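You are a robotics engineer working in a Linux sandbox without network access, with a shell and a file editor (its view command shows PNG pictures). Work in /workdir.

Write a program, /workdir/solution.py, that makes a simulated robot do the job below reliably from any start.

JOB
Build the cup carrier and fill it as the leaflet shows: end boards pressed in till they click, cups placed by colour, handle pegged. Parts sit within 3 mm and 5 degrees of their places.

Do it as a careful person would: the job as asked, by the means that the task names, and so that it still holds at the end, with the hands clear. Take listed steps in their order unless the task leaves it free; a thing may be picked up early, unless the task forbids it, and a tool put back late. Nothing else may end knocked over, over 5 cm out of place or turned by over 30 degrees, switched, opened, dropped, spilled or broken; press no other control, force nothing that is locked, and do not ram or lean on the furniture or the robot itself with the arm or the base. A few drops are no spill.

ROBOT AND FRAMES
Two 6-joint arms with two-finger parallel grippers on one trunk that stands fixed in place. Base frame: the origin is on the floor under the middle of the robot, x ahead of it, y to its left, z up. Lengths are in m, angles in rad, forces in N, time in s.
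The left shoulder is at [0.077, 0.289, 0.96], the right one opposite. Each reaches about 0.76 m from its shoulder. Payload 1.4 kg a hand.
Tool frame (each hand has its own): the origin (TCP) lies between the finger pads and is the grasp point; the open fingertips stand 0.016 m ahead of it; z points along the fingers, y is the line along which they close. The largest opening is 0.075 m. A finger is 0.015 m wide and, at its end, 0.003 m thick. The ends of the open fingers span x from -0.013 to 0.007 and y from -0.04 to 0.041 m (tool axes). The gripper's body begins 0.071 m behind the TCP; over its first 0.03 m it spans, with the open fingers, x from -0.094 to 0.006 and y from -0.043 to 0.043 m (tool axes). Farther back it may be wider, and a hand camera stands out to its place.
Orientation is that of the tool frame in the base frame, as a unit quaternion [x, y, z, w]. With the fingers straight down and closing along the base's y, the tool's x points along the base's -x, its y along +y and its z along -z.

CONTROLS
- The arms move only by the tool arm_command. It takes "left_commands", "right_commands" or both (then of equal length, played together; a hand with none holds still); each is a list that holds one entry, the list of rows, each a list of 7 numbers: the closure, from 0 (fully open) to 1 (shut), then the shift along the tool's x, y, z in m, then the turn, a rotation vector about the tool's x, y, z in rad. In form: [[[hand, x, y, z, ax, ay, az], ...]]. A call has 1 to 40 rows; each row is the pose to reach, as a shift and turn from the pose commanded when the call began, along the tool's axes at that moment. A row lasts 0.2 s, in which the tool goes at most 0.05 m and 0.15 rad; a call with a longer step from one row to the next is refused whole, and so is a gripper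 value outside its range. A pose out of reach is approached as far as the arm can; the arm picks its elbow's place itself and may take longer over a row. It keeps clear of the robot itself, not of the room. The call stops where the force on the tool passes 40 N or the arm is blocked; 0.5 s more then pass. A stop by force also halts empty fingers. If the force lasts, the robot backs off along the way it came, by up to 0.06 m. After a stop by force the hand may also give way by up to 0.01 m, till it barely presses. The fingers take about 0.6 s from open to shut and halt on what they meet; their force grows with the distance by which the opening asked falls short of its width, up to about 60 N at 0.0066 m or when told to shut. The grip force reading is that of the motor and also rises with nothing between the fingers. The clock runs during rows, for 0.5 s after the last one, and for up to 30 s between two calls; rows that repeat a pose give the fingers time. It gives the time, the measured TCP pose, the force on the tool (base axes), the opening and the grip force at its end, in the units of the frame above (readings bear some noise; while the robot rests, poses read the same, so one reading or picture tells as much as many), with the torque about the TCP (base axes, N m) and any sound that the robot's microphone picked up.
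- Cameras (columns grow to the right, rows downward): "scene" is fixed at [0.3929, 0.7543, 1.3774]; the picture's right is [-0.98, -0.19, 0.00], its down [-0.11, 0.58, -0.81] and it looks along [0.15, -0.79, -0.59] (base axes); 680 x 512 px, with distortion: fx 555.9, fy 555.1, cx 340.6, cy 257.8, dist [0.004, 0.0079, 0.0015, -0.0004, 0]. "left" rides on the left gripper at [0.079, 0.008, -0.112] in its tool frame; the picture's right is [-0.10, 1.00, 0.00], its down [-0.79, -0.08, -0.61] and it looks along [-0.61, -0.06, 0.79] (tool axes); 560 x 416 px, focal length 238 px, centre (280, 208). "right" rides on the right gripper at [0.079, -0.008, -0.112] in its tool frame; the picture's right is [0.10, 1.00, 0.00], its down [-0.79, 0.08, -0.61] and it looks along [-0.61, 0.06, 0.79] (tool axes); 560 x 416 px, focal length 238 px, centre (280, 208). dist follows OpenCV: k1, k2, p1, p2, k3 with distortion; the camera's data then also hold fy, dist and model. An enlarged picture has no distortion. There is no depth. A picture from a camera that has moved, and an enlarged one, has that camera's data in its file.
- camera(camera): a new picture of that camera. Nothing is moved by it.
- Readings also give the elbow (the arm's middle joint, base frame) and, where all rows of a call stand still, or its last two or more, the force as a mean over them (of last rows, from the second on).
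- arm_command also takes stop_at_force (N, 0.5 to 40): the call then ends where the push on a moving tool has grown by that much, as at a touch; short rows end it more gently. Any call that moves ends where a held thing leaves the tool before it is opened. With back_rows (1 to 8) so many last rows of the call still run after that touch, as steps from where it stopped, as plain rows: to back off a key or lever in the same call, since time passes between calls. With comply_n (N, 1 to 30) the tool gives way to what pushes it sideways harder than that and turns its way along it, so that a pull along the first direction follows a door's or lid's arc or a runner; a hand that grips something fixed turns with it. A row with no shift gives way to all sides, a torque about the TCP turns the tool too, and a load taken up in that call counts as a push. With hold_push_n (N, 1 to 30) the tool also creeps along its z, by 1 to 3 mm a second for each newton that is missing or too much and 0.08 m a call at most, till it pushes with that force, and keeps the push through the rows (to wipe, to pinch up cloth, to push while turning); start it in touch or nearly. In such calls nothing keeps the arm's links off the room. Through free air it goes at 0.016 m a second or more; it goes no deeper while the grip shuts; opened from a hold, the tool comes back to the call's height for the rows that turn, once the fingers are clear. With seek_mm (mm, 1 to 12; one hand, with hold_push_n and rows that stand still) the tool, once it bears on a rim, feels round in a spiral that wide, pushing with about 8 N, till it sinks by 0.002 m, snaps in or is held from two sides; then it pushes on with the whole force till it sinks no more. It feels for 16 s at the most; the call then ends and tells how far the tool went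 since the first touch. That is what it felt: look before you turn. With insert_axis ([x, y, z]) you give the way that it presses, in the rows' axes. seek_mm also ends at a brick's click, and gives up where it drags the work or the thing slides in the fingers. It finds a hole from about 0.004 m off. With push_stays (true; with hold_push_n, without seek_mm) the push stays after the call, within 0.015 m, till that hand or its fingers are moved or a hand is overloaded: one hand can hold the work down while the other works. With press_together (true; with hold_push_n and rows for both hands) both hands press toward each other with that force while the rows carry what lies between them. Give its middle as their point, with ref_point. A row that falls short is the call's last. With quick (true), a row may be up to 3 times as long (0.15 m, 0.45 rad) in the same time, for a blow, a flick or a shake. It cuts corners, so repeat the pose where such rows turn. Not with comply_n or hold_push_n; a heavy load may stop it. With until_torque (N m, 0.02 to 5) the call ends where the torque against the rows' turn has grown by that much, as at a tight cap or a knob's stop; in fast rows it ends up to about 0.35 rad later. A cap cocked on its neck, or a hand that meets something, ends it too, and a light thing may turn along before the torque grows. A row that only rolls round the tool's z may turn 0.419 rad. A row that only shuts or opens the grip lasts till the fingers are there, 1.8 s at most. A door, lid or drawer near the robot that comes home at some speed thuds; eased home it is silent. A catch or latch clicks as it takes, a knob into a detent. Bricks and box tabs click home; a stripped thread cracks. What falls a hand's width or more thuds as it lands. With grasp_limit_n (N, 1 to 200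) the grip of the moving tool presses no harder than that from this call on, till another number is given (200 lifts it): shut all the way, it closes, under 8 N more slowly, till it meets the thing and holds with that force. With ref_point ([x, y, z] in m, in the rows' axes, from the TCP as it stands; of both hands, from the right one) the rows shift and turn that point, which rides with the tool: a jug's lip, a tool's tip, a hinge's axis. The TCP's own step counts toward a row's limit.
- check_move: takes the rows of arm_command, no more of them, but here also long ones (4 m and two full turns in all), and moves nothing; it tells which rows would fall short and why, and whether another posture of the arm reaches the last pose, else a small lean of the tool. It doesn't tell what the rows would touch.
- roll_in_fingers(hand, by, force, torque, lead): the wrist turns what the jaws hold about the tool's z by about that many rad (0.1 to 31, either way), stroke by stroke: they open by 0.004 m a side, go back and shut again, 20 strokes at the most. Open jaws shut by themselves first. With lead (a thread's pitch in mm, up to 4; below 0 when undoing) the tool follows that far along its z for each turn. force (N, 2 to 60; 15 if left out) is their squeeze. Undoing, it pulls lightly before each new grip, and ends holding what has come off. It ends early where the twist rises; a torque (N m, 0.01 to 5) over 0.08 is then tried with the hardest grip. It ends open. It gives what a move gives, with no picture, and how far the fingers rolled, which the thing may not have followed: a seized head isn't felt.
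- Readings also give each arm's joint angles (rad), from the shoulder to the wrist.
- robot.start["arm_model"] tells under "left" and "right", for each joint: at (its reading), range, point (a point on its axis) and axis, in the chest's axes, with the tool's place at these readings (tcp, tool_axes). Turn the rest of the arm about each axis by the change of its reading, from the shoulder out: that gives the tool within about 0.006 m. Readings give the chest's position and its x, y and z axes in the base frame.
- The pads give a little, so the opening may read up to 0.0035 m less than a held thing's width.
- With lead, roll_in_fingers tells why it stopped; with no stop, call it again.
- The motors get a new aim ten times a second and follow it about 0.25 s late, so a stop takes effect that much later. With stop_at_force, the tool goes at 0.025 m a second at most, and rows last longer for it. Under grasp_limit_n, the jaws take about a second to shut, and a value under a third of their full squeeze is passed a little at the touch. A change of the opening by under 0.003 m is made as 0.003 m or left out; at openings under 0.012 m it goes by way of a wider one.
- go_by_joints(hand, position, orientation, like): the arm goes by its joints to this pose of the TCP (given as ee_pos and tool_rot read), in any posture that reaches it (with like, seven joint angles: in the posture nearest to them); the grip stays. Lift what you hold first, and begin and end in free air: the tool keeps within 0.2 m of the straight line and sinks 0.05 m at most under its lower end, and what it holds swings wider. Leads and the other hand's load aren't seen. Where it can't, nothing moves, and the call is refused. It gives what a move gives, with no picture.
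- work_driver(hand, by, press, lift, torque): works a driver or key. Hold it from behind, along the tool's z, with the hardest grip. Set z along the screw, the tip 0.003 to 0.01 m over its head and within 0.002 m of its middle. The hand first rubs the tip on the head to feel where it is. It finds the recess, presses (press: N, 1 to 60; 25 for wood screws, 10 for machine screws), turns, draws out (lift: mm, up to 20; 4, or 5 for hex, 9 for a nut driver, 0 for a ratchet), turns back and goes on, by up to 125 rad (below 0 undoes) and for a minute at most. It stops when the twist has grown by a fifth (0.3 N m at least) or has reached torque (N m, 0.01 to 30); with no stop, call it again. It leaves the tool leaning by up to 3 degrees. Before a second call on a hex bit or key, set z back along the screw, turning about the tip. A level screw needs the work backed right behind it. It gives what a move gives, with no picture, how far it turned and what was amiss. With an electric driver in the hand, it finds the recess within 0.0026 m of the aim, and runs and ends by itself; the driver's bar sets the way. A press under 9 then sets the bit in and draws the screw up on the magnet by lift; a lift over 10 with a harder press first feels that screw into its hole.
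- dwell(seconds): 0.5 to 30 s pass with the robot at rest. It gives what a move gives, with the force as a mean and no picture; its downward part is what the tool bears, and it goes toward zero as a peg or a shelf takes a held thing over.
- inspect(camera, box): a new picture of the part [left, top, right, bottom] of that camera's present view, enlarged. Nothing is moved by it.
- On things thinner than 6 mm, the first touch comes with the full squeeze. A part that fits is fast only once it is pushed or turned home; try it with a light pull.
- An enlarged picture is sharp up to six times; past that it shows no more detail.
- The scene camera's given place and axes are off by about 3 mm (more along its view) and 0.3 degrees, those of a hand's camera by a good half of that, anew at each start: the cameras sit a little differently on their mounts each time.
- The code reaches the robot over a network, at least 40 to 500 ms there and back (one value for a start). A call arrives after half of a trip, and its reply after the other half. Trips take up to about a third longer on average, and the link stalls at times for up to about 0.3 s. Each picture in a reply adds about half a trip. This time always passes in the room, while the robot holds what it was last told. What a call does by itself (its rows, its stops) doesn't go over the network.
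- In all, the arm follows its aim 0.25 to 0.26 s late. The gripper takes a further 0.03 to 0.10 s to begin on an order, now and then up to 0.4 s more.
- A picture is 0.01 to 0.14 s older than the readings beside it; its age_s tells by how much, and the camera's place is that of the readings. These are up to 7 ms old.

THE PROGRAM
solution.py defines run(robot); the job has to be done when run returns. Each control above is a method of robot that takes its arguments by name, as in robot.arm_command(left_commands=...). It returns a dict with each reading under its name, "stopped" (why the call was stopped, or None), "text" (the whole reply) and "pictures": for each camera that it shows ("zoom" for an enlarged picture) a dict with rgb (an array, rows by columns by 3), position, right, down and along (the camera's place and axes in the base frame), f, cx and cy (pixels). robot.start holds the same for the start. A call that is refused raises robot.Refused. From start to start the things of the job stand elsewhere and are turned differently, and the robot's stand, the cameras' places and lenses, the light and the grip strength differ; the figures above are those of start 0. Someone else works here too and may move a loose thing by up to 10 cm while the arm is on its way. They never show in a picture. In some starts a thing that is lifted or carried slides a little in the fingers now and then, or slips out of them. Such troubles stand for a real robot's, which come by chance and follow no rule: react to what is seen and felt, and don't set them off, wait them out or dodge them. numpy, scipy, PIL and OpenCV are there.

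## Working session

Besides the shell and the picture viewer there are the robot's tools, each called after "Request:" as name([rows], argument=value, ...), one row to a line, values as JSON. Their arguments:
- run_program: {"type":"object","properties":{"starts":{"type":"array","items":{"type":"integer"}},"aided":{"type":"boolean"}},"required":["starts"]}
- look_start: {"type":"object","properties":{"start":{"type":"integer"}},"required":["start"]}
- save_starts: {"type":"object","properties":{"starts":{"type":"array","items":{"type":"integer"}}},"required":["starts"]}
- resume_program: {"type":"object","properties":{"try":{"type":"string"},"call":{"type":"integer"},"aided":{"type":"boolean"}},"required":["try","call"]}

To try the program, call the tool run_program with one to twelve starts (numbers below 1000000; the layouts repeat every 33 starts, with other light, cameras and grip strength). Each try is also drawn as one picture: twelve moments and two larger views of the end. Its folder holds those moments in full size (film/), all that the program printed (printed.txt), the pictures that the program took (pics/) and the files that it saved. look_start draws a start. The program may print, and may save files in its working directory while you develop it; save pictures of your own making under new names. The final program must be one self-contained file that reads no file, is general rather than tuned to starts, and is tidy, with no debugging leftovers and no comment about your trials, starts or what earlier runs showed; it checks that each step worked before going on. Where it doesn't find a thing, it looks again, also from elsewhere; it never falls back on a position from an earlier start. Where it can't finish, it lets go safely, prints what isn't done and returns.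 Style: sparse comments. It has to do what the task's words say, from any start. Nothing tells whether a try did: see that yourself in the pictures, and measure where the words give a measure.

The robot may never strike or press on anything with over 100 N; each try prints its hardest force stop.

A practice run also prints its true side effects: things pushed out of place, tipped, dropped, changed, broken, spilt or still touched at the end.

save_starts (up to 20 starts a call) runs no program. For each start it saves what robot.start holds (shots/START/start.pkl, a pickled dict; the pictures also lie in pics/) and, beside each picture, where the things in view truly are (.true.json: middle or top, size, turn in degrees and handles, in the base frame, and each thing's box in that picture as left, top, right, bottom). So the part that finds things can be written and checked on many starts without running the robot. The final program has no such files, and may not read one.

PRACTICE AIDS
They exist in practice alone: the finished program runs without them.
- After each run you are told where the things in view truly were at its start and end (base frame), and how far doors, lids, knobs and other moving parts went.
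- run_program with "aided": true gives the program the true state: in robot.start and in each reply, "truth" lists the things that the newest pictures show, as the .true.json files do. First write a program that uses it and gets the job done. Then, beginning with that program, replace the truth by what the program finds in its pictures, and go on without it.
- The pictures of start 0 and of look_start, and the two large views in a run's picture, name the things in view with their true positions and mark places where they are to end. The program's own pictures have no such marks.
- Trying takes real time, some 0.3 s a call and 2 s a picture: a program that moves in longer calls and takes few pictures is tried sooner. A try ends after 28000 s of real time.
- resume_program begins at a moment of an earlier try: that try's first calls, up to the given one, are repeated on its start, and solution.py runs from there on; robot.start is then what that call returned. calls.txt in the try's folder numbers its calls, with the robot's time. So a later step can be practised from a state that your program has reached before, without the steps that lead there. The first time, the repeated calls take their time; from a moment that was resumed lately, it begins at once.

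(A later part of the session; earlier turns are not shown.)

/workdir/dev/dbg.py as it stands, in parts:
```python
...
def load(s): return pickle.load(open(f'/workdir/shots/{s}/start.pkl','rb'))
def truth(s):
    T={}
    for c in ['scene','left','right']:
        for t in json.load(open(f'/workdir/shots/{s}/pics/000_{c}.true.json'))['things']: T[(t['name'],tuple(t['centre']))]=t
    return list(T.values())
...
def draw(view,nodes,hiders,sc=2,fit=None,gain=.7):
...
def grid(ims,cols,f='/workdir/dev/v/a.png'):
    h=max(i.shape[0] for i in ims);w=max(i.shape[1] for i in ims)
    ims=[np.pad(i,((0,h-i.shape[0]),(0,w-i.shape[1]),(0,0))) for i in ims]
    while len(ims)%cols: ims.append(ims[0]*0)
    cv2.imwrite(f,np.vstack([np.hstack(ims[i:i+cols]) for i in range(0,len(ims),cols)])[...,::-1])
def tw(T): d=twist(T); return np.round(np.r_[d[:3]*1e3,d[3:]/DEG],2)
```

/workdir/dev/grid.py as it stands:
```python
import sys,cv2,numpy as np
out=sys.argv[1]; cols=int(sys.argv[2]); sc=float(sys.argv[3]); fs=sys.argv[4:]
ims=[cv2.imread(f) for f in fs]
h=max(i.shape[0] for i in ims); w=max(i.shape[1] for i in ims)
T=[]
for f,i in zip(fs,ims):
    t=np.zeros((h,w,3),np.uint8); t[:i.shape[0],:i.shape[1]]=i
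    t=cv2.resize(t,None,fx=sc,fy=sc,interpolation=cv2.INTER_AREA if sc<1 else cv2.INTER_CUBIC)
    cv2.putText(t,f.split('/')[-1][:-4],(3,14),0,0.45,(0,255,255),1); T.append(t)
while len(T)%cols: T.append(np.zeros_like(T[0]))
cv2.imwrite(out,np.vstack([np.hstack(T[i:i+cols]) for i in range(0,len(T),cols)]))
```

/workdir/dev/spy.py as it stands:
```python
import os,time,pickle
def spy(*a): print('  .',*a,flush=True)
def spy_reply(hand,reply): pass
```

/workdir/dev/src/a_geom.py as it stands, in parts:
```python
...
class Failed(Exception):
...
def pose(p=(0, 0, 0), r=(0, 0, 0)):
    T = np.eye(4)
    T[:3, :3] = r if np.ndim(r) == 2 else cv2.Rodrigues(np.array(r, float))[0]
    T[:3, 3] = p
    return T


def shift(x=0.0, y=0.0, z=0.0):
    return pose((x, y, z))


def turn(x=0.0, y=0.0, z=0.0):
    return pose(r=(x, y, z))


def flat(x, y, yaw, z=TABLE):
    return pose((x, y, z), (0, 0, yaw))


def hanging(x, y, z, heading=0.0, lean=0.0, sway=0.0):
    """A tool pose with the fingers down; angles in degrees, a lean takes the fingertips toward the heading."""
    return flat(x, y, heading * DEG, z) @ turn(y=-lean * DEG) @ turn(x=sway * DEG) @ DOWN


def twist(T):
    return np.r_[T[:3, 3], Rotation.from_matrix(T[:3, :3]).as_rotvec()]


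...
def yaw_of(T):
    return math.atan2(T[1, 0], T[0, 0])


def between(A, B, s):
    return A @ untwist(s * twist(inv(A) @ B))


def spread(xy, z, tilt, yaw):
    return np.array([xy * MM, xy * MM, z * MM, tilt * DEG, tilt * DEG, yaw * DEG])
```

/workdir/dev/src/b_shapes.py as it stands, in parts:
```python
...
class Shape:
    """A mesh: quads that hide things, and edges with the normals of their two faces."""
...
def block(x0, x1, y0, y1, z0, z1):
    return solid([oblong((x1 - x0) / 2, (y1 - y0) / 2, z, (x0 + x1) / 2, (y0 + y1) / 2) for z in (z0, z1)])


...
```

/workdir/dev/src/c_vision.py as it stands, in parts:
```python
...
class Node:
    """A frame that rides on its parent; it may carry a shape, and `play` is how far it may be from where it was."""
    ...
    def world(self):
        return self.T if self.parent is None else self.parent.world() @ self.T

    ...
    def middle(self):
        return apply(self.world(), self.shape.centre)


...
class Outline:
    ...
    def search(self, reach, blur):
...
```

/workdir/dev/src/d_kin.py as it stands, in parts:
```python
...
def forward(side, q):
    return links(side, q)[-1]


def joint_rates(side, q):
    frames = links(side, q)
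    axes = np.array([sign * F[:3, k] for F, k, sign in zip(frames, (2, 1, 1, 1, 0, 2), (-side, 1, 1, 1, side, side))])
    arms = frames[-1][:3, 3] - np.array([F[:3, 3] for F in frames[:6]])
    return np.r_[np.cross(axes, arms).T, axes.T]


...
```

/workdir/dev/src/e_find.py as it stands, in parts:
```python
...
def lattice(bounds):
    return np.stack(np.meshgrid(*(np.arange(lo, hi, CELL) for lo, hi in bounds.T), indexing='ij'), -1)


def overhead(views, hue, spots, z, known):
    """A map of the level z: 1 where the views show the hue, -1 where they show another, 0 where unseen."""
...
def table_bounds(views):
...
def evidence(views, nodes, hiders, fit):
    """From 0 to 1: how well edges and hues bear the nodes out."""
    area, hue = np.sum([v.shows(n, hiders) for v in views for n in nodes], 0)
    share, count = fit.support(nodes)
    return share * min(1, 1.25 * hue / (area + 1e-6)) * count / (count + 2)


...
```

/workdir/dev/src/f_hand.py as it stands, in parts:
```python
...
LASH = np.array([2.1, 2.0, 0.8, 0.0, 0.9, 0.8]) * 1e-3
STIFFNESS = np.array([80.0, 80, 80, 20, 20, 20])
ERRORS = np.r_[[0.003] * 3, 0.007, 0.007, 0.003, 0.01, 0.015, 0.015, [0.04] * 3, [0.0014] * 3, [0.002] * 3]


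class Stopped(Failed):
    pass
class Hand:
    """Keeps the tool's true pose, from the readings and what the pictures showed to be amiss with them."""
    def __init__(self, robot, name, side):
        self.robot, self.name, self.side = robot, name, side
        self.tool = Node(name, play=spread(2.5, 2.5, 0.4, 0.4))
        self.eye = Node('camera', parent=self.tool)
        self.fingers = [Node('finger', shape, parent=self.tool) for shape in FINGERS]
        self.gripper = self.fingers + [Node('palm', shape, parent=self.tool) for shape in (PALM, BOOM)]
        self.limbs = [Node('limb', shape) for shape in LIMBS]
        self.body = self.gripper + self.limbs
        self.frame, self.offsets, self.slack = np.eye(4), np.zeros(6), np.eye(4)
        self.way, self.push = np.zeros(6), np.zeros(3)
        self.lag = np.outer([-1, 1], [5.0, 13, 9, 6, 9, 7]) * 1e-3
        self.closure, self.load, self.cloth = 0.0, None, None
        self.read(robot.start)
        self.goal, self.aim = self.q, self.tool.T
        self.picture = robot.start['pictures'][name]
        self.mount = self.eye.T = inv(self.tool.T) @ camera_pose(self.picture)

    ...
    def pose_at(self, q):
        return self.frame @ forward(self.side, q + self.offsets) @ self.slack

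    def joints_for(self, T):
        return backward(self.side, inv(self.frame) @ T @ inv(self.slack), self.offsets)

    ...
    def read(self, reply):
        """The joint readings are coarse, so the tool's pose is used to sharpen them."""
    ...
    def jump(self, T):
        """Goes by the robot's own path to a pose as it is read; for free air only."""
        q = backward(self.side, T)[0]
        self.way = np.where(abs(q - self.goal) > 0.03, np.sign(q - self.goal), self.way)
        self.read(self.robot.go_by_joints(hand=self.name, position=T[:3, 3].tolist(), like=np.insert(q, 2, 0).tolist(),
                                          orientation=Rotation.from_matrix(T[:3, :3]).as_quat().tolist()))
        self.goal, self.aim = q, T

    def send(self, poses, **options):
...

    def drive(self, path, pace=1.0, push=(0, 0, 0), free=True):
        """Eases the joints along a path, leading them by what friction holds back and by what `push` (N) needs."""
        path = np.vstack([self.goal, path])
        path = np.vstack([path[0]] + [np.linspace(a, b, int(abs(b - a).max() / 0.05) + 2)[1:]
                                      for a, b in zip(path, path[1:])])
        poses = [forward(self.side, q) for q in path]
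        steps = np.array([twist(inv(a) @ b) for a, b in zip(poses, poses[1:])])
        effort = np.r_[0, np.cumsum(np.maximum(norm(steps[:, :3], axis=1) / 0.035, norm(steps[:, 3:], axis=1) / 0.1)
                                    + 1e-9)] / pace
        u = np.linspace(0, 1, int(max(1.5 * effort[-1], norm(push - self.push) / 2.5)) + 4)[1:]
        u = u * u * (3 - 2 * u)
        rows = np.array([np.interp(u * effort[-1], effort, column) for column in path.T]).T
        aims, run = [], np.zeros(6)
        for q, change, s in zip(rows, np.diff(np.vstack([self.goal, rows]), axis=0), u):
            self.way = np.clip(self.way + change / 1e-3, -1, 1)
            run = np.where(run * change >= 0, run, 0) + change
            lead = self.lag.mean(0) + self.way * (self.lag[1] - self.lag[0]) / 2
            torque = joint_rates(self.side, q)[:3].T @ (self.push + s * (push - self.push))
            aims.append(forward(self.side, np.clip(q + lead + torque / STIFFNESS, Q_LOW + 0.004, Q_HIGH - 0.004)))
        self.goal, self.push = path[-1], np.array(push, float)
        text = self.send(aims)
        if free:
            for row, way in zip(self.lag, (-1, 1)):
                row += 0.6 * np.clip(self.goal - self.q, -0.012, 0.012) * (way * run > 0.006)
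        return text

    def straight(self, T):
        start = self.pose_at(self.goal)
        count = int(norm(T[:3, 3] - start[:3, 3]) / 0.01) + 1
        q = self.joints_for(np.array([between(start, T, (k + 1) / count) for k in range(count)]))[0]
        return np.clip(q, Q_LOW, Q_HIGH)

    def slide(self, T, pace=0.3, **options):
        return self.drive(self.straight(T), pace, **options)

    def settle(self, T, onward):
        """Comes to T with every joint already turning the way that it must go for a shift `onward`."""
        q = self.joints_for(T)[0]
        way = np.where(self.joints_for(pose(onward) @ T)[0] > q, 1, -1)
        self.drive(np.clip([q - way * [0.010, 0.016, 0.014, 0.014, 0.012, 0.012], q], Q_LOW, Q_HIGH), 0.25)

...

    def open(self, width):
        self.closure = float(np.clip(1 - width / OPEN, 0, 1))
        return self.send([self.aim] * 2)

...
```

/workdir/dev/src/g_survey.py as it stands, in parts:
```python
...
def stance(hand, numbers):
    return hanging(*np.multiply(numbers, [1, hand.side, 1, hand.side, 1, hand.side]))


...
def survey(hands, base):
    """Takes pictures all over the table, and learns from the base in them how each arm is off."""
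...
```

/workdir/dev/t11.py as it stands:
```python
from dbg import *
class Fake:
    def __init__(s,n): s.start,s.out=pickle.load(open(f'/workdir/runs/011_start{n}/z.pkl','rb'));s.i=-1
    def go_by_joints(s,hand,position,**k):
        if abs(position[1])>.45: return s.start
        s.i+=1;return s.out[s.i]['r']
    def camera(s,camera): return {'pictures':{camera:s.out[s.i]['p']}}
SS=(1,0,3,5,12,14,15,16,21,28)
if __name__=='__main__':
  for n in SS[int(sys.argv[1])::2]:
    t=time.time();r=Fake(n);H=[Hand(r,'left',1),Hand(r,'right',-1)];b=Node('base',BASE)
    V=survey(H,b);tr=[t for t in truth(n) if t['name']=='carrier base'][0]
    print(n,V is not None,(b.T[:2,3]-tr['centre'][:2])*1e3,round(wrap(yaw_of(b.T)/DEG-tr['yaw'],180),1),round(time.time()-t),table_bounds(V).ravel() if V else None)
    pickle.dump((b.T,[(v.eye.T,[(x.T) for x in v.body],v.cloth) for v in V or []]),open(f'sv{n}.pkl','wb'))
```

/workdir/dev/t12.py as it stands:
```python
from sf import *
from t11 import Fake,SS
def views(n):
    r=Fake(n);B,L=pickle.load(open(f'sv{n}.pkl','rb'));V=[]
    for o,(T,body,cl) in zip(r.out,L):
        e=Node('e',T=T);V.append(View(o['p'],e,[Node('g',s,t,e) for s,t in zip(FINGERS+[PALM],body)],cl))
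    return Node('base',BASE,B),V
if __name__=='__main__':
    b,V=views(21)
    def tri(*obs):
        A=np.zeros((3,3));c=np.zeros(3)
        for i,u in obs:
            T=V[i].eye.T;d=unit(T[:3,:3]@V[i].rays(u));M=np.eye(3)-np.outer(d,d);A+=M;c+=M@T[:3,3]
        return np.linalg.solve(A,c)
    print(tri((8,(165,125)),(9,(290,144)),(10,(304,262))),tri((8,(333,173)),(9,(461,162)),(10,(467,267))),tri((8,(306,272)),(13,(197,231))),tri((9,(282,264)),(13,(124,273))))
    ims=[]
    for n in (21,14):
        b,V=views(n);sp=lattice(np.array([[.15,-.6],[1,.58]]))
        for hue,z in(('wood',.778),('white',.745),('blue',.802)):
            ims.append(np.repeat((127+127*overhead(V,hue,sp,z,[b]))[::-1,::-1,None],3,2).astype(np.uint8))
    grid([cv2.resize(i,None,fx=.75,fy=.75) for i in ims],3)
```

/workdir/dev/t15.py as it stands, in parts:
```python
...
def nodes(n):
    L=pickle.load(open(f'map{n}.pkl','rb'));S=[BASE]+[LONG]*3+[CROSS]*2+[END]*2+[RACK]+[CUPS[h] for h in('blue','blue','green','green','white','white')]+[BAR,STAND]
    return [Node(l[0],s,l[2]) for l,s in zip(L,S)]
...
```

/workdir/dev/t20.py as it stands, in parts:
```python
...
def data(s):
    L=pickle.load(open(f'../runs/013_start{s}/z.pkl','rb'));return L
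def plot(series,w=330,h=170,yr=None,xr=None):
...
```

View /workdir/dev/v/a.png

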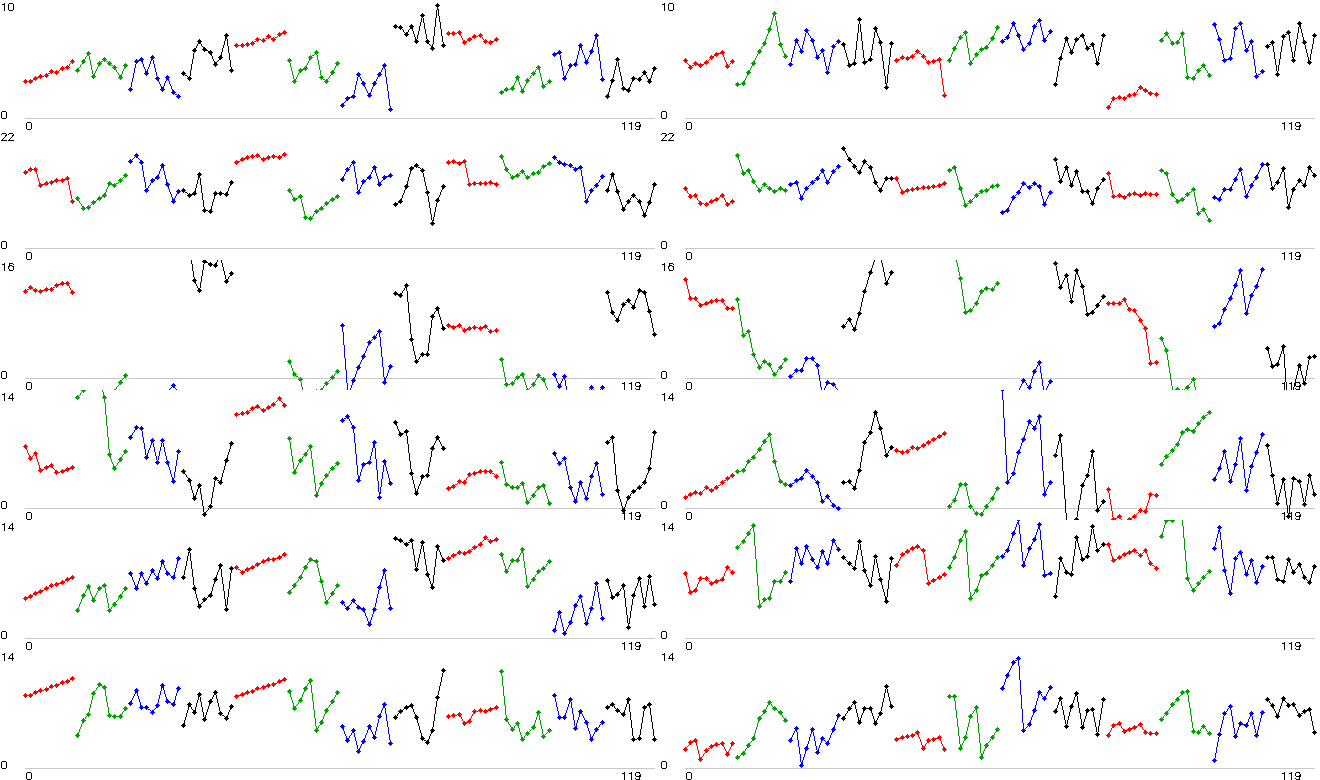

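```bash
cd /workdir/dev; cat > t24.py <<'E'
from t20 import *
np.set_printoptions(precision=1)
S=pickle.load(open('../runs/014_start1/z.pkl','rb'));ims=[]
L=data(1)
for j in range(6):
  for k in (0,1):
    q=np.array([l[2][k] for l in S])[1:]*1e3;c=np.array([l[1][-1,k] for l in S])*1e3;dc=np.diff(c,axis=0);c=c[1:];way=np.sign(dc)
    if j in(1,2,3):ims.append(plot([(q[b*10:b*10+10,j],(c-q)[b*10:b*10+10,j],(255,0,0) if way[b*10,j]>0 else (0,0,255),1) for b in range(12)],w=660,h=200))
grid(ims,2)
for j in range(6):
    W=np.linspace(.02,3,1500);P=np.zeros(len(W))
    for s in (1,14,5):
      L=data(s)
      for seg in range(3):
       for k in (0,1):
        T=L[seg*111:(seg+1)*111];q=np.array([l[2][k][j] for l in T])*1e3;c=np.array([l[1][-1,k,j] for l in T])*1e3;dc=np.r_[0,np.diff(c)]
        m=abs(dc)>7;A=np.c_[np.ones(m.sum()),np.sign(dc[m])];e=(c-q)[m];e=e-A@np.linalg.lstsq(A,e,rcond=None)[0]
        P+=abs(np.exp(1j*W[:,None]*q[m])@e)**2/(e@e)/18
    print(j,W[P.argmax()].round(3),P.max().round(2))
k=0
q=np.array([l[2][k] for l in S])*1e3;c=np.array([l[1][-1,k] for l in S])*1e3
for i in range(0,42):print((c[i]-c[max(i-1,0)]),(c-q)[i],S[i][4][k])
E
python t24.py
```

```text
0 0.819 1.77
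1 2.358 1.71
2 0.042 1.79
3 2.479 1.78
4 1.928 1.58
5 2.284 1.42
[0. 0. 0. 0. 0. 0.] [-1.7  9.8 -7.7  3.2  2.1  9.6] [-1.9  0.2 -1. ]
[-40.  40. -40. -40. -40. -40.] [ -3.3  14.8 -12.4  -7.7  -4.9  -9. ] [-1.5  0.3 -0.5]
[-0.3  0.3 -0.3 -0.3 -0.3 -0.3] [ -3.2  15.3 -13.   -6.2  -5.2  -9.1] [-1.6 -0.1 -0.7]
[-0.3  0.3 -0.3 -0.3 -0.3 -0.3] [ -3.5  15.4 -12.6  -6.8  -5.5  -9.4] [-1.3 -0.5 -0.9]
[-0.3  0.3 -0.3 -0.3 -0.3 -0.3] [ -3.7  12.3 -12.3  -4.7  -5.9  -9.6] [-0.9 -0.4 -0.2]
[-0.3  0.3 -0.3 -0.3 -0.3 -0.3] [ -3.8  12.6 -12.6  -5.   -6.2  -9.8] [-2.6  0.  -0.1]
[-0.3  0.3 -0.3 -0.3 -0.3 -0.3] [ -4.1  13.  -12.7  -5.3  -6.5 -10.2] [-2.4  0.2 -0.3]
[-0.3  0.3 -0.3 -0.3 -0.3 -0.3] [ -4.1  13.3 -13.3  -4.5  -6.7 -10.3] [-0.9 -0.7  0.3]
[-0.3  0.3 -0.3 -0.3 -0.3 -0.3] [ -4.4  13.3 -13.5  -4.5  -7.  -10.6] [-1.6 -1.3 -0.9]
[-0.3  0.3 -0.3 -0.3 -0.3 -0.3] [ -4.5  13.6 -13.6  -4.8  -7.3 -10.8] [-1.5 -0.7 -0.4]
[-0.3  0.3 -0.3 -0.3 -0.3 -0.3] [ -5.    9.2 -12.2  -5.   -7.6 -11.2] [-0.3  0.6  0.3]
[ 40. -40.  40.  40.  40.  40.] [ 4.2 -9.7 -3.5 13.8  3.4  4. ] [ 0.7  0.9 -0.5]
[ 1. -1.  1.  1.  1.  1.] [ 5.1 -7.8 -4.6 14.8  5.3  5.9] [ 1.5 -0.4  0.7]
[ 1. -1.  1.  1.  1.  1.] [ 5.7 -7.9 -3.7 15.9  6.4  6.7] [1.2 0.4 0.8]
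[ 1. -1.  1.  1.  1.  1.] [ 3.7 -8.9 -6.1 17.   4.6  9.3] [1.6 0.1 0.6]
[ 1. -1.  1.  1.  1.  1.] [ 4.8 -9.8 -5.2 17.9  6.1 10.4] [1.1 0.  1. ]
[ 1. -1.  1.  1.  1.  1.] [  5.2 -10.3  -4.4  13.8   6.5  10.1] [ 0.9  0.  -0.1]
[ 1. -1.  1.  1.  1.  1.] [  4.9 -12.7  -3.    6.6   3.4   6.6] [-1.3  0.6 -0.5]
[ 1. -1.  1.  1.  1.  1.] [  4.5 -12.3  -1.9   5.    4.2   6.4] [ 1.2 -0.2 -0.1]
[ 1. -1.  1.  1.  1.  1.] [  3.6 -13.3  -0.7   6.    5.2   6.5] [ 1.2 -0.1  0.5]
[ 1. -1.  1.  1.  1.  1.] [  4.6 -14.3   0.3   7.    6.2   7.5] [1.2 0.1 0.1]
[ 40.  40.  40.  40. -40. -40.] [ 2.5 16.9 -4.   8.8 -8.1 -8. ] [-1.6 -0.2 -0.1]
[ 2.  2.  2.  2. -2. -2.] [  5.   18.1 -10.4  10.   -6.2  -9.7] [-2.   0.4 -0.2]
[ 2.  2.  2.  2. -2. -2.] [ 5.3 16.8 -8.9  9.9 -8.  -7.6] [-0.7  1.3  1.3]
[ 2.  2.  2.  2. -2. -2.] [ 4.  11.3 -6.1  6.3 -6.8 -7.6] [-0.8  0.1 -0.5]
[ 2.  2.  2.  2. -2. -2.] [ 5.4 13.2 -5.9  8.4 -8.4 -7. ] [-2.5  0.1 -0.1]
[ 2.  2.  2.  2. -2. -2.] [ 3.6 13.9 -4.2  5.7 -7.5 -7.8] [-1.3  1.2  0.8]
[ 2.  2.  2.  2. -2. -2.] [  2.5  16.2  -4.8   8.5  -9.6 -10.3] [-0.2 -0.2  1.1]
[ 2.  2.  2.  2. -2. -2.] [ 3.6 12.6 -2.1  5.7 -8.1 -8.3] [0.5 0.7 0.7]
[ 2.  2.  2.  2. -2. -2.] [ 2.2  9.  -1.1  3.3 -7.6 -7.9] [-1.3  0.1 -0.3]
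[ 2.  2.  2.  2. -2. -2.] [ 1.9 11.1 -2.2  7.1 -9.9 -9.9] [ 0.3 -0.2  1.2]
[-40. -40. -40. -40.  40.  40.] [ -3.9 -11.3 -17.4  -4.6   7.5   5.3] [-0.3 -0.9 -0.4]
[-4. -4. -4. -4.  4.  4.] [ -3.5 -10.3 -19.2  -3.5  11.    8. ] [-0.5 -0.1 -1.1]
[-4. -4. -4. -4.  4.  4.] [ -6.  -10.7 -13.9  -1.2   6.1   7. ] [ 2.   0.3 -0.4]
[-4. -4. -4. -4.  4.  4.] [ -6.8 -14.5 -12.5  -2.8   3.9   9.2] [-0.5 -0.5 -1.4]
[-4. -4. -4. -4.  4.  4.] [ -6.1  -7.3 -16.6   0.8   4.9   6.1] [-0.5  0.3 -1.3]
[-4. -4. -4. -4.  4.  4.] [ -5.8  -7.1 -16.2  -0.2   5.3   8.3] [1.2 0.  1. ]
[-4. -4. -4. -4.  4.  4.] [ -4.8 -10.7 -16.1  -3.7   7.4   9.5] [1.7 0.  0. ]
[-4. -4. -4. -4.  4.  4.] [ -5.4 -10.8 -18.2  -3.2   9.1   6.8] [-0.9 -1.  -1.3]
[-4. -4. -4. -4.  4.  4.] [ -7.4 -10.6 -13.8  -6.    3.5   6.2] [ 1.7 -1.6  0.6]
[-4. -4. -4. -4.  4.  4.] [ -4.2 -12.9 -15.   -8.1   8.7   7.7] [ 0.4 -0.3 -1.1]
[-40.  40. -40.  40. -40. -40.] [ -6.4  16.7 -19.5  11.7  -8.8  -9. ] [-2.6 -0.2 -1.9]
```

View /workdir/dev/v/a.png

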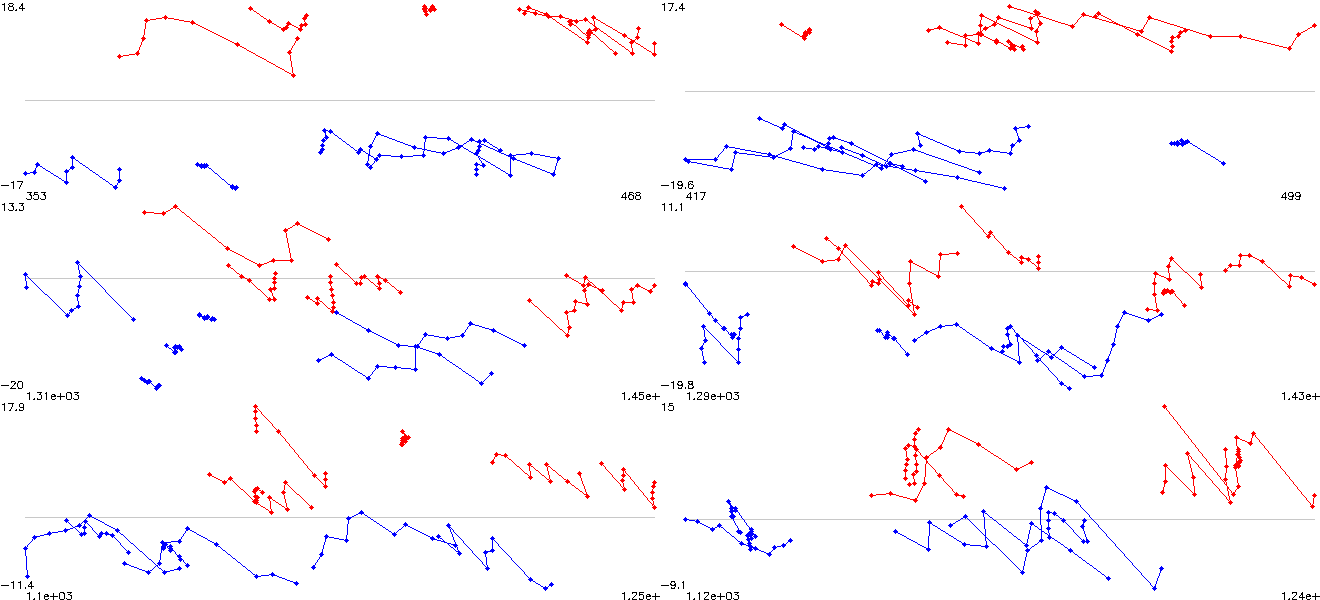

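```bash
cd /workdir/dev
python - <<'E'
s=open('src/f_hand.py').read()
s=s.replace("""        self.lag = np.outer([-1, 1], [5.0, 13, 9, 6, 9, 7]) * 1e-3
""","""        self.sag = np.zeros(6)
""")
s=s.replace("""STIFFNESS = np.array([80.0, 80, 80, 20, 20, 20])
""","""STIFFNESS = np.array([80.0, 80, 80, 20, 20, 20])
FRICTION = np.array([4.9, 3, 7, 5.3, 7.2, 6.6]) * 1e-3
FRICTION_PER_REACH = np.array([0, 25, 0, 0, 0, 0]) * 1e-3
CLOSE_ENOUGH = np.array([1.0, 1.2, 1.5, 2, 3, 3]) * 1e-3
""")
a=s.index("    def drive(");b=s.index("    def open(")
s=s[:a]+'''    def drive(self, path, pace=1.0, push=(0, 0, 0), free=True):
        """Eases the joints along a path, leading them by what friction holds back and by what `push` (N) needs."""
        path = np.vstack([self.q if free else self.goal, path])
        path = np.vstack([path[0]] + [np.linspace(a, b, int(abs(b - a).max() / 0.05) + 2)[1:]
                                      for a, b in zip(path, path[1:])])
        poses = [forward(self.side, q) for q in path]
        steps = np.array([twist(inv(a) @ b) for a, b in zip(poses, poses[1:])])
        effort = np.r_[0, np.cumsum(np.maximum(norm(steps[:, :3], axis=1) / 0.035, norm(steps[:, 3:], axis=1) / 0.1)
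                                    + 1e-9)] / pace
        u = np.linspace(0, 1, int(max(1.5 * effort[-1], norm(push - self.push) / 2.5)) + 3)[1:]
        u = u * u * (3 - 2 * u)
        rows = np.array([np.interp(u * effort[-1], effort, column) for column in path.T]).T
        aims, run = [], np.zeros(6)
        for q, change, s in zip(rows, np.diff(np.vstack([path[0], rows]), axis=0), u):
            self.way = np.clip(self.way + change / 2e-3, -1, 1)
            run = np.where(run * change >= 0, run, 0) + change
            rates = joint_rates(self.side, q)[:3]
            drag = (FRICTION + FRICTION_PER_REACH * norm(rates[:, 0])) * np.sign(run) * (abs(run) > CLOSE_ENOUGH)
            strain = rates.T @ (self.push + s * (push - self.push)) / STIFFNESS
            aims.append(forward(self.side, np.clip(q + self.sag + drag + strain, Q_LOW + 0.004, Q_HIGH - 0.004)))
        self.goal, self.push = path[-1], np.array(push, float)
        text = self.send(aims)
        if free:
            self.sag += [0.25, 0.45, 0.45, 0.45, 0.25, 0.25] * np.clip(self.goal - self.q, -0.012, 0.012) * (drag != 0)
            self.sag = np.clip(self.sag, -0.03, 0.03)
        return text

    def straight(self, T, start):
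        start = self.pose_at(start)
        count = int(norm(T[:3, 3] - start[:3, 3]) / 0.01) + 1
        q = self.joints_for(np.array([between(start, T, (k + 1) / count) for k in range(count)]))[0]
        return np.clip(q, Q_LOW, Q_HIGH)

    def slide(self, T, pace=0.3, push=(0, 0, 0), free=True):
        return self.drive(self.straight(T, self.q if free else self.goal), pace, push, free)

    def relax(self):
        self.goal = self.q
        self.drive(self.q, free=False)

'''+s[b:]
open('src/f_hand.py','w').write(s)
E
cat > src/h_stock.py <<'E'
# ---------------------------------------------------------------- what is on the table

LOOSE = spread(3, 0, 0, 2)
IN_RACK = np.array([2 * MM, 0.5 * MM, 0, 1.5 * DEG, 0, 0.4 * DEG])
LYING = {BAR: shift(z=8 * MM), PEG: shift(z=6.8 * MM) @ turn(y=math.pi / 2)}
SILL = Shape(block(0, 24, -210, 210, 0, 1), 'white')


def loose(name, shape, T=None):
    return Node(name, shape, LYING.get(shape), Node('foot', T=T, play=LOOSE))


def seated(T, parent, play):
    node = Node('seat', T=T, parent=parent, play=play)
    node.seat = T
    return node


def hunt(views, node, known, bounds):
    """Looks for a loose thing; tells the evidence for the place that it gives it."""
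    level, period = {BASE: (14, 180), BAR: (12, 180), STAND: (29, 180), PEG: (7, 360)}.get(node.shape, (66, 0))
    return search(views, node.parent, [node], known, bounds, level * MM, period * DEG, spread(8, 0, 0, 8))


def find_leaflet(views, leaflet, known, bounds):
    best = 0, None
    sill = Node('sill', SILL, parent=leaflet.parent)
    spots = lattice(bounds)
    white = overhead(views, 'white', spots, TABLE + 5 * MM, known)
    cloth = np.maximum(overhead(views, 'cloth', spots, TABLE, known), 0)
    for yaw in np.arange(-40, 41, 1.5):
        strip = np.zeros((231, 231), np.float32)
        strip[116:126, 10:221] = 1 / 2110
        strip = cv2.warpAffine(strip, cv2.getRotationMatrix2D((115, 115), yaw, 1), strip.shape)
        score = cv2.filter2D(white, -1, strip) + cv2.filter2D(cloth, -1, strip[::-1, ::-1].copy())
        k = np.unravel_index(score.argmax(), score.shape)
        best = max(best, (score[k], flat(*spots[k], yaw * DEG)), key=lambda b: b[0])
    if best[0] > 0:
        leaflet.parent.T = best[1]
        Fit(views, [leaflet], known, {leaflet.parent: spread(10, 0, 0, 3)})
    return best[0]


class Stock:
    """The things of the job, as the survey's pictures show them."""

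    def __init__(self, views, base):
        self.bounds, self.base = table_bounds(views), base
        self.rack = loose('rack', RACK)
        names = ['long slat'] * 3 + ['cross slat'] * 2 + ['end board'] * 2
        self.plates = [Node(name, shape, parent=seated(shift(0, (k - 3) * 36 * MM, 6 * MM), self.rack.parent, IN_RACK))
                       for k, (name, shape) in enumerate(zip(names, [LONG] * 3 + [CROSS] * 2 + [END] * 2))]
        self.cups = [loose(hue + ' cup', CUPS[hue]) for hue in ('green', 'blue', 'white') for _ in range(2)]
        self.bar, self.stand = loose('handle bar', BAR), loose('peg block', STAND)
        self.leaflet, self.pegs = loose('leaflet', LEAFLET), [loose('peg', PEG) for _ in range(2)]
        self.things = [base]
        self.enter(search(views, self.rack.parent, self.plates, self.things, self.bounds, 0.04, 2 * math.pi),
                   self.rack, *self.plates)
        self.enter(find_leaflet(views, self.leaflet, self.things, self.bounds), self.leaflet)
        for node in [*self.cups, self.bar, self.stand]:
            self.enter(hunt(views, node, self.things, self.bounds), node)
        holes = [shift(x * MM, 0, 30 * MM) for x in (-25, 25)]
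        for peg in self.pegs:
            standing = [Node('peg', PEG, parent=seated(T, self.stand.parent, spread(0.3, 0.3, 1, 0))) for T in holes]
            worth = [evidence(views, [n], self.things + [n], Fit(views, [n], self.things + [n], {}, FINE))
                     for n in standing]
            k = int(np.argmax(worth))
            spy('standing', worth)  #DBG
            if worth[k] > 0.4:
                peg.parent, peg.T = standing[k].parent, np.eye(4)
                holes.pop(k)
                self.enter(worth[k], peg)
            else:
                self.enter(hunt(views, peg, self.things, self.bounds), peg)

    def enter(self, worth, *nodes):
        spy(nodes[0].name, round(worth, 2), nodes[0].middle())  #DBG
        if worth < 0.35:
            raise Failed(f'the {nodes[0].name} was not found')
        self.things += nodes
E
cat > t25.py <<'E'
from t12 import *
import dbg
for n in SS[int(sys.argv[1])::2]:
    t=time.time();log=[];dbg.spy=lambda *a:log.append(a)
    b,V=views(n);base=loose('base',BASE,b.T);tr=truth(n);off=b.T[:2,3]-[x for x in tr if x['name']=='carrier base'][0]['centre'][:2]
    try:S=Stock(V,base)
    except Failed as e: print(n,e,log);continue
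    print(n,[(a[0],np.round(a[1],2).tolist()) for a in log if a[0] in('standing','peg','leaflet','peg block')],[round(1e3*min([norm(p.middle()[:2]-off-x['centre'][:2]) for x in tr if 'peg' in x['name']] or [1])) for p in S.pegs],round(time.time()-t),flush=True)
    pickle.dump(dict(bounds=S.bounds,T=[(x.name,x.world()) for x in S.things]),open(f'st{n}.pkl','wb'))
    if n in(21,14,5,28): cv2.imwrite(f'v/l{n}.png',np.hstack([draw(V[i],[S.leaflet]+S.pegs+[S.stand],S.things,1) for i in (9,)])[...,::-1])
E
(OMP_NUM_THREADS=1 python t25.py 0 & OMP_NUM_THREADS=1 python t25.py 1; wait); python grid.py v/a.png 2 1 v/l21.png v/l14.png v/l5.png v/l28.png
```

```text
1 [('leaflet', 1.9600000381469727), ('peg block', 0.76), ('standing', [0.0, 0.0]), ('peg', 0.57), ('standing', [0.0, 0.0]), ('peg', 0.51)] [5, 6] 13
0 [('leaflet', 1.8899999856948853), ('peg block', 0.78), ('standing', [0.0, 0.0]), ('peg', 0.71), ('standing', [0.0, 0.0]), ('peg', 0.64)] [3, 2] 13
5 [('leaflet', 1.9500000476837158), ('peg block', 0.82), ('standing', [0.0, 0.55]), ('peg', 0.55), ('standing', [0.0]), ('peg', 0.78)] [6, 7] 13
14 [('leaflet', 1.8799999952316284), ('peg block', 0.83), ('standing', [0.0, 0.0]), ('peg', 0.7), ('standing', [0.0, 0.0]), ('peg', 0.7)] [2, 2] 13
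3 the peg was not found [('rack', np.float64(0.75), array([0.5631, 0.2099, 0.74  ])), ('leaflet', np.float32(1.77), array([ 0.8343, -0.0866,  0.8625])), ('green cup', np.float64(0.77), array([ 0.3995, -0.2343,  0.766 ])), ('green cup', np.float64(0.77), array([ 0.3995, -0.2344,  0.766 ])), ('blue cup', np.float64(0.69), array([ 0.62  , -0.4909,  0.766 ])), ('blue cup', np.float64(0.62), array([ 0.4106, -0.322 ,  0.766 ])), ('white cup', np.float64(0.81), array([ 0.6165, -0.3462,  0.766 ])), ('white cup', np.float64(0.73), array([ 0.4125, -0.4049,  0.766 ])), ('handle bar', np.float64(0.85), array([ 0.7124, -0.1981,  0.738 ])), ('peg block', np.float64(0.73), array([ 0.4094, -0.5111,  0.745 ])), ('standing', [np.float64(0.0), np.float64(0.00014666273122697284)]), ('peg', np.float64(0.38), array([ 0.3872, -0.5445,  0.7368])), ('standing', [np.float64(0.0), np.float64(0.00014666273122697284)]), ('peg', np.float64(0.22), array([ 0.5184, -0.4718,  0.7368]))]
12 [('leaflet', 1.8899999856948853), ('peg block', 0.83), ('standing', [0.0, 0.0]), ('peg', 0.77), ('standing', [0.0, 0.0]), ('peg', 0.73)] [7, 7] 13
16 [('leaflet', 1.6299999952316284), ('peg block', 0.8), ('standing', [0.0, 0.42]), ('peg', 0.42), ('standing', [0.0]), ('peg', 0.64)] [3, 2] 13
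15 [('leaflet', 1.9600000381469727), ('peg block', 0.82), ('standing', [0.0, 0.0]), ('peg', 0.79), ('standing', [0.0, 0.0]), ('peg', 0.78)] [1, 2] 14
28 [('leaflet', 1.8700000047683716), ('peg block', 0.82), ('standing', [0.0, 0.0]), ('peg', 0.8), ('standing', [0.0, 0.0]), ('peg', 0.76)] [7, 8] 13
21 [('leaflet', 1.690000057220459), ('peg block', 0.81), ('standing', [0.0, 0.0]), ('peg', 0.75), ('standing', [0.0, 0.0]), ('peg', 0.73)] [8, 7] 13
```

View /workdir/dev/v/a.png

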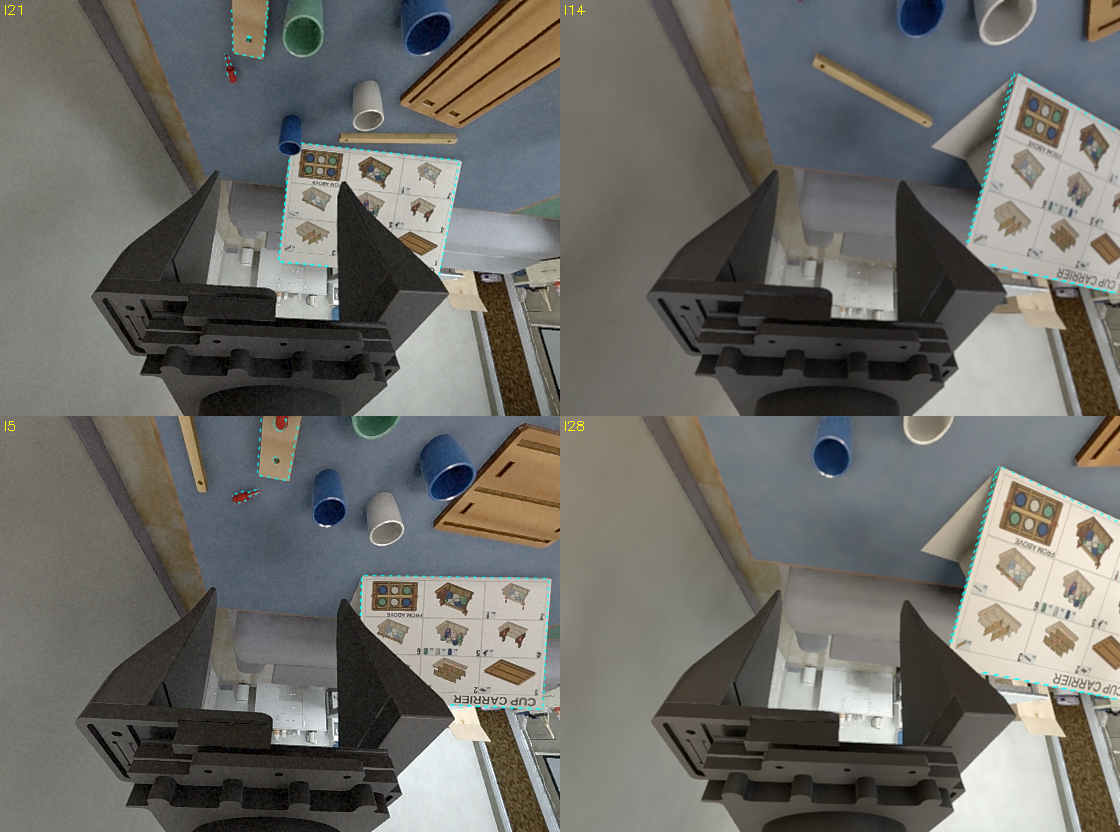

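```bash
cd /workdir/dev; cat > ../solution.py <<'E'
import sys; sys.path.insert(0,'/workdir/dev')
from dbg import *
def run(robot):
    H=L,R=[Hand(robot,'left',1),Hand(robot,'right',-1)]
    b=Node('base',BASE);V=survey(H,b);base=loose('base',BASE,b.T);S=Stock(V,base)
    def tru(name):
        t=[t for t in robot.camera(camera='scene')['truth'] if t['name']==name];return (t[0]['centre'],t[0]['yaw']) if t else None
    print(tru('carrier base'),base.world()[:2,3],yaw_of(base.world())/DEG)
    B=base.world();h=L
    G=hanging(0,.031,.014,-90+yaw_of(B)*0,0)@shift(z=-.016)
    for f,D in((6,flat(-.03,.0,0,0)),(12,flat(0,.03,0,0)),(12,flat(0,0,.3,0)),(20,flat(.03,-.02,-.3,0))):
        T=B@G;h.open(.05);h.drive(h.joints_for(shift(z=.1)@T)[0]);h.slide(shift(z=.01)@T);h.slide(shift(z=-.002)@T,free=False);h.relax()
        h.drive(h.goal,push=-EZ*f,free=False);T0=h.tool.T.copy();print('press',f,h.force,tw(inv(T)@T0))
        h.slide(B@D@G,.15,push=-EZ*f,free=False);print(' asked',tw(D),'went',tw(inv(B)@h.tool.T@inv(T0)@B),h.force)
        B=h.tool.T@inv(T0)@B;B=flat(*B[:2,3],yaw_of(B));h.relax();h.slide(shift(z=.1)@h.tool.T);print('  ',tru('carrier base'),B[:2,3],yaw_of(B)/DEG)
    L.jump(stance(L,PARKED))
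    h=R;P=S.bar.world();print(tru('handle bar'));d=P[:3,1]*np.sign(P[0,1]);hd=math.atan2(d[1],d[0])/DEG
    for lean,z,off in((30,.002,.025),):
        p=P[:3,3]+d*off;T=hanging(p[0],p[1],TABLE+z,hd,lean)@shift(-.0065,0,-.016);print(h.joints_for(T))
        h.drive(h.joints_for(shift(z=.13)@T)[0]);h.slide(shift(z=.01)@T);h.slide(T);print(tw(inv(T)@h.tool.T),h.force)
        T=pose(-d*.055)@T;h.slide(T,.15);print(tw(inv(T)@h.tool.T),h.force);h.slide(pose(d*.01)@T);h.slide(pose(d*.01+EZ*.13)@T);print(tru('handle bar'))
E
```

```text
(no output)
```

Request:
run_program(starts=[1], aided=true)

```text
start 1: the program ran to its end; ended at 178 s after 82 calls; force stops 0; side effects: none; picture: runs/015_start1/film.png
truly, at the start (base frame, m): carrier base middle [0.449, -0.005, 0.737], turned 9.0 degrees; long slat middle [0.536, 0.221, 0.761], turned -21.0 degrees; long slat middle [0.523, 0.188, 0.761], turned -21.0 degrees; long slat middle [0.51, 0.154, 0.761], turned -21.0 degrees; cross slat middle [0.562, 0.289, 0.757], turned -111.0 degrees; cross slat middle [0.549, 0.255, 0.757], turned -111.0 degrees; tall tea cup middle [0.388, -0.175, 0.766], turned 101.0 degrees; tall tea cup middle [0.407, -0.3, 0.766], turned -160.0 degrees; tall tea cup middle [0.363, -0.426, 0.766], turned 133.0 degrees; tall tea cup middle [0.469, -0.153, 0.766], turned -124.0 degrees; tall tea cup middle [0.581, -0.162, 0.766], turned -103.0 degrees; tall tea cup middle [0.524, -0.273, 0.766], turned -42.0 degrees; handle bar middle [0.631, -0.345, 0.738], turned -85.0 degrees; handle peg middle [0.405, -0.5, 0.737], turned 46.0 degrees; handle peg middle [0.457, -0.372, 0.737], turned 55.0 degrees; end board middle [0.588, 0.356, 0.805], turned -111.0 degrees
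truly, at the end (base frame, m): carrier base middle [0.449, -0.005, 0.737], turned 9.0 degrees; long slat middle [0.536, 0.221, 0.761], turned -21.0 degrees; long slat middle [0.523, 0.188, 0.761], turned -21.0 degrees; long slat middle [0.51, 0.154, 0.761], turned -21.0 degrees; cross slat middle [0.562, 0.289, 0.757], turned -111.0 degrees; cross slat middle [0.549, 0.255, 0.757], turned -111.0 degrees; tall tea cup middle [0.388, -0.175, 0.766], turned 101.0 degrees; tall tea cup middle [0.407, -0.3, 0.766], turned -160.0 degrees; tall tea cup middle [0.363, -0.426, 0.766], turned 133.0 degrees; tall tea cup middle [0.469, -0.153, 0.766], turned -124.0 degrees; tall tea cup middle [0.581, -0.162, 0.766], turned -103.0 degrees; tall tea cup middle [0.524, -0.273, 0.766], turned -42.0 degrees; handle bar middle [0.605, -0.347, 0.738], turned -85.0 degrees; handle peg middle [0.405, -0.5, 0.737], turned 46.0 degrees; handle peg middle [0.457, -0.372, 0.737], turned 55.0 degrees; end board middle [0.588, 0.356, 0.805], turned -111.0 degrees
  . calibration [3.3 3.1 1.9 2.4] 12
  . calibration [2.8 4.7 1.8 1.7 2.5 2.4 1.5 2.  2.5 2.5 1.6 1.6 1.1 2.1] 22
  . calibration [2.9 4.7 1.7 1.6 2.5 2.4 1.4 1.9 2.4 2.3 1.6 1.6 1.1 2.2] 22
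  . rack 0.71 [0.5544 0.2526 0.74  ]
  . leaflet 1.93 [ 0.8368 -0.0913  0.8625]
  . green cup 0.81 [ 0.3906 -0.1763  0.766 ]
  . green cup 0.81 [ 0.3904 -0.1764  0.766 ]
  . blue cup 0.67 [ 0.5257 -0.2761  0.766 ]
  . blue cup 0.67 [ 0.5832 -0.1643  0.766 ]
  . white cup 0.83 [ 0.4719 -0.1545  0.766 ]
  . white cup 0.82 [ 0.4721 -0.1543  0.766 ]
  . handle bar 0.83 [ 0.6344 -0.348   0.738 ]
  . peg block 0.67 [ 0.4804 -0.4386  0.745 ]
  . standing [np.float64(0.0), np.float64(0.0)]
  . peg 0.52 [ 0.4575 -0.3746  0.7368]
  . standing [np.float64(0.0), np.float64(0.0)]
  . peg 0.49 [ 0.4053 -0.5033  0.7368]
([0.449, -0.005, 0.737], 9.0) [ 0.453  -0.0066] 8.899373032985062
press 6 [ 1.6 -1.3  6.3] [-0.48  1.34 -4.77 -0.12 -0.24 -0.31]
 asked [-30.   0.   0.   0.   0.   0.] went [-11.74  -1.32   0.53  -0.8   -2.97  -0.53] [ 4.1 -1.3  5.3]
   ([0.449, -0.005, 0.737], 9.0) [ 0.4417 -0.0097] 8.392923915208117
press 12 [-0.3 -0.1 10.3] [-1.17 -1.76 -4.19 -0.11  0.14 -0.01]
 asked [ 0. 30.  0.  0.  0.  0.] went [ 1.55  2.08  1.51 -5.08 -0.55 -0.09] [ 1.3 -5.5 11. ]
   ([0.449, -0.005, 0.737], 9.0) [ 0.4429 -0.0074] 8.330384240148865
press 12 [ 1.3 -2.3 11.6] [ 1.58  1.09 -4.34 -0.04 -0.06 -0.02]
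 asked [ 0.    0.    0.    0.    0.   17.19] went [ 2.21  6.2  -1.54  1.5  -0.27 16.81] [-1.6  2.9 12.9]
   ([0.449, -0.005, 0.737], 9.0) [ 0.4442 -0.001 ] 25.131886003230722
press 20 [ 1.9 -0.9 17.5] [-3.07  1.32 -3.3  -0.14 -0.76 -0.04]
 asked [ 30.   -20.     0.     0.     0.   -17.19] went [ -3.68  10.49  -1.13   7.17   5.15 -16.48] [-6.7 -2.6 22.5]
   ([0.449, -0.005, 0.737], 9.0) [0.4364 0.007 ] 8.962128545811577
([0.631, -0.345, 0.738], -85.0)
(array([-0.0758,  1.2425,  0.8253,  0.5348,  1.4992, -0.1064]), np.float64(0.41024252552442))
[-6.54 -2.39 -2.46  0.29 -0.64  0.05] [ 2.8 -0.4 -0.3]
[-15.42   0.12  -2.88   0.29  -2.64  -0.26] [ 1.8  0.2 -0.4]
([0.605, -0.347, 0.738], -85.0)
```

```bash
cd /workdir; tail -24 runs/015_start1/printed.txt | cut -c1-200
```

```text
  . handle bar 0.83 [ 0.6344 -0.348   0.738 ]
  . peg block 0.67 [ 0.4804 -0.4386  0.745 ]
  . standing [np.float64(0.0), np.float64(0.0)]
  . peg 0.52 [ 0.4575 -0.3746  0.7368]
  . standing [np.float64(0.0), np.float64(0.0)]
  . peg 0.49 [ 0.4053 -0.5033  0.7368]
([0.449, -0.005, 0.737], 9.0) [ 0.453  -0.0066] 8.899373032985062
press 6 [ 1.6 -1.3  6.3] [-0.48  1.34 -4.77 -0.12 -0.24 -0.31]
 asked [-30.   0.   0.   0.   0.   0.] went [-11.74  -1.32   0.53  -0.8   -2.97  -0.53] [ 4.1 -1.3  5.3]
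   ([0.449, -0.005, 0.737], 9.0) [ 0.4417 -0.0097] 8.392923915208117
press 12 [-0.3 -0.1 10.3] [-1.17 -1.76 -4.19 -0.11  0.14 -0.01]
 asked [ 0. 30.  0.  0.  0.  0.] went [ 1.55  2.08  1.51 -5.08 -0.55 -0.09] [ 1.3 -5.5 11. ]
   ([0.449, -0.005, 0.737], 9.0) [ 0.4429 -0.0074] 8.330384240148865
press 12 [ 1.3 -2.3 11.6] [ 1.58  1.09 -4.34 -0.04 -0.06 -0.02]
 asked [ 0.    0.    0.    0.    0.   17.19] went [ 2.21  6.2  -1.54  1.5  -0.27 16.81] [-1.6  2.9 12.9]
   ([0.449, -0.005, 0.737], 9.0) [ 0.4442 -0.001 ] 25.131886003230722
press 20 [ 1.9 -0.9 17.5] [-3.07  1.32 -3.3  -0.14 -0.76 -0.04]
 asked [ 30.   -20.     0.     0.     0.   -17.19] went [ -3.68  10.49  -1.13   7.17   5.15 -16.48] [-6.7 -2.6 22.5]
   ([0.449, -0.005, 0.737], 9.0) [0.4364 0.007 ] 8.962128545811577
([0.631, -0.345, 0.738], -85.0)
(array([-0.0758,  1.2425,  0.8253,  0.5348,  1.4992, -0.1064]), np.float64(0.41024252552442))
[-6.54 -2.39 -2.46  0.29 -0.64  0.05] [ 2.8 -0.4 -0.3]
[-15.42   0.12  -2.88   0.29  -2.64  -0.26] [ 1.8  0.2 -0.4]
([0.605, -0.347, 0.738], -85.0)
```

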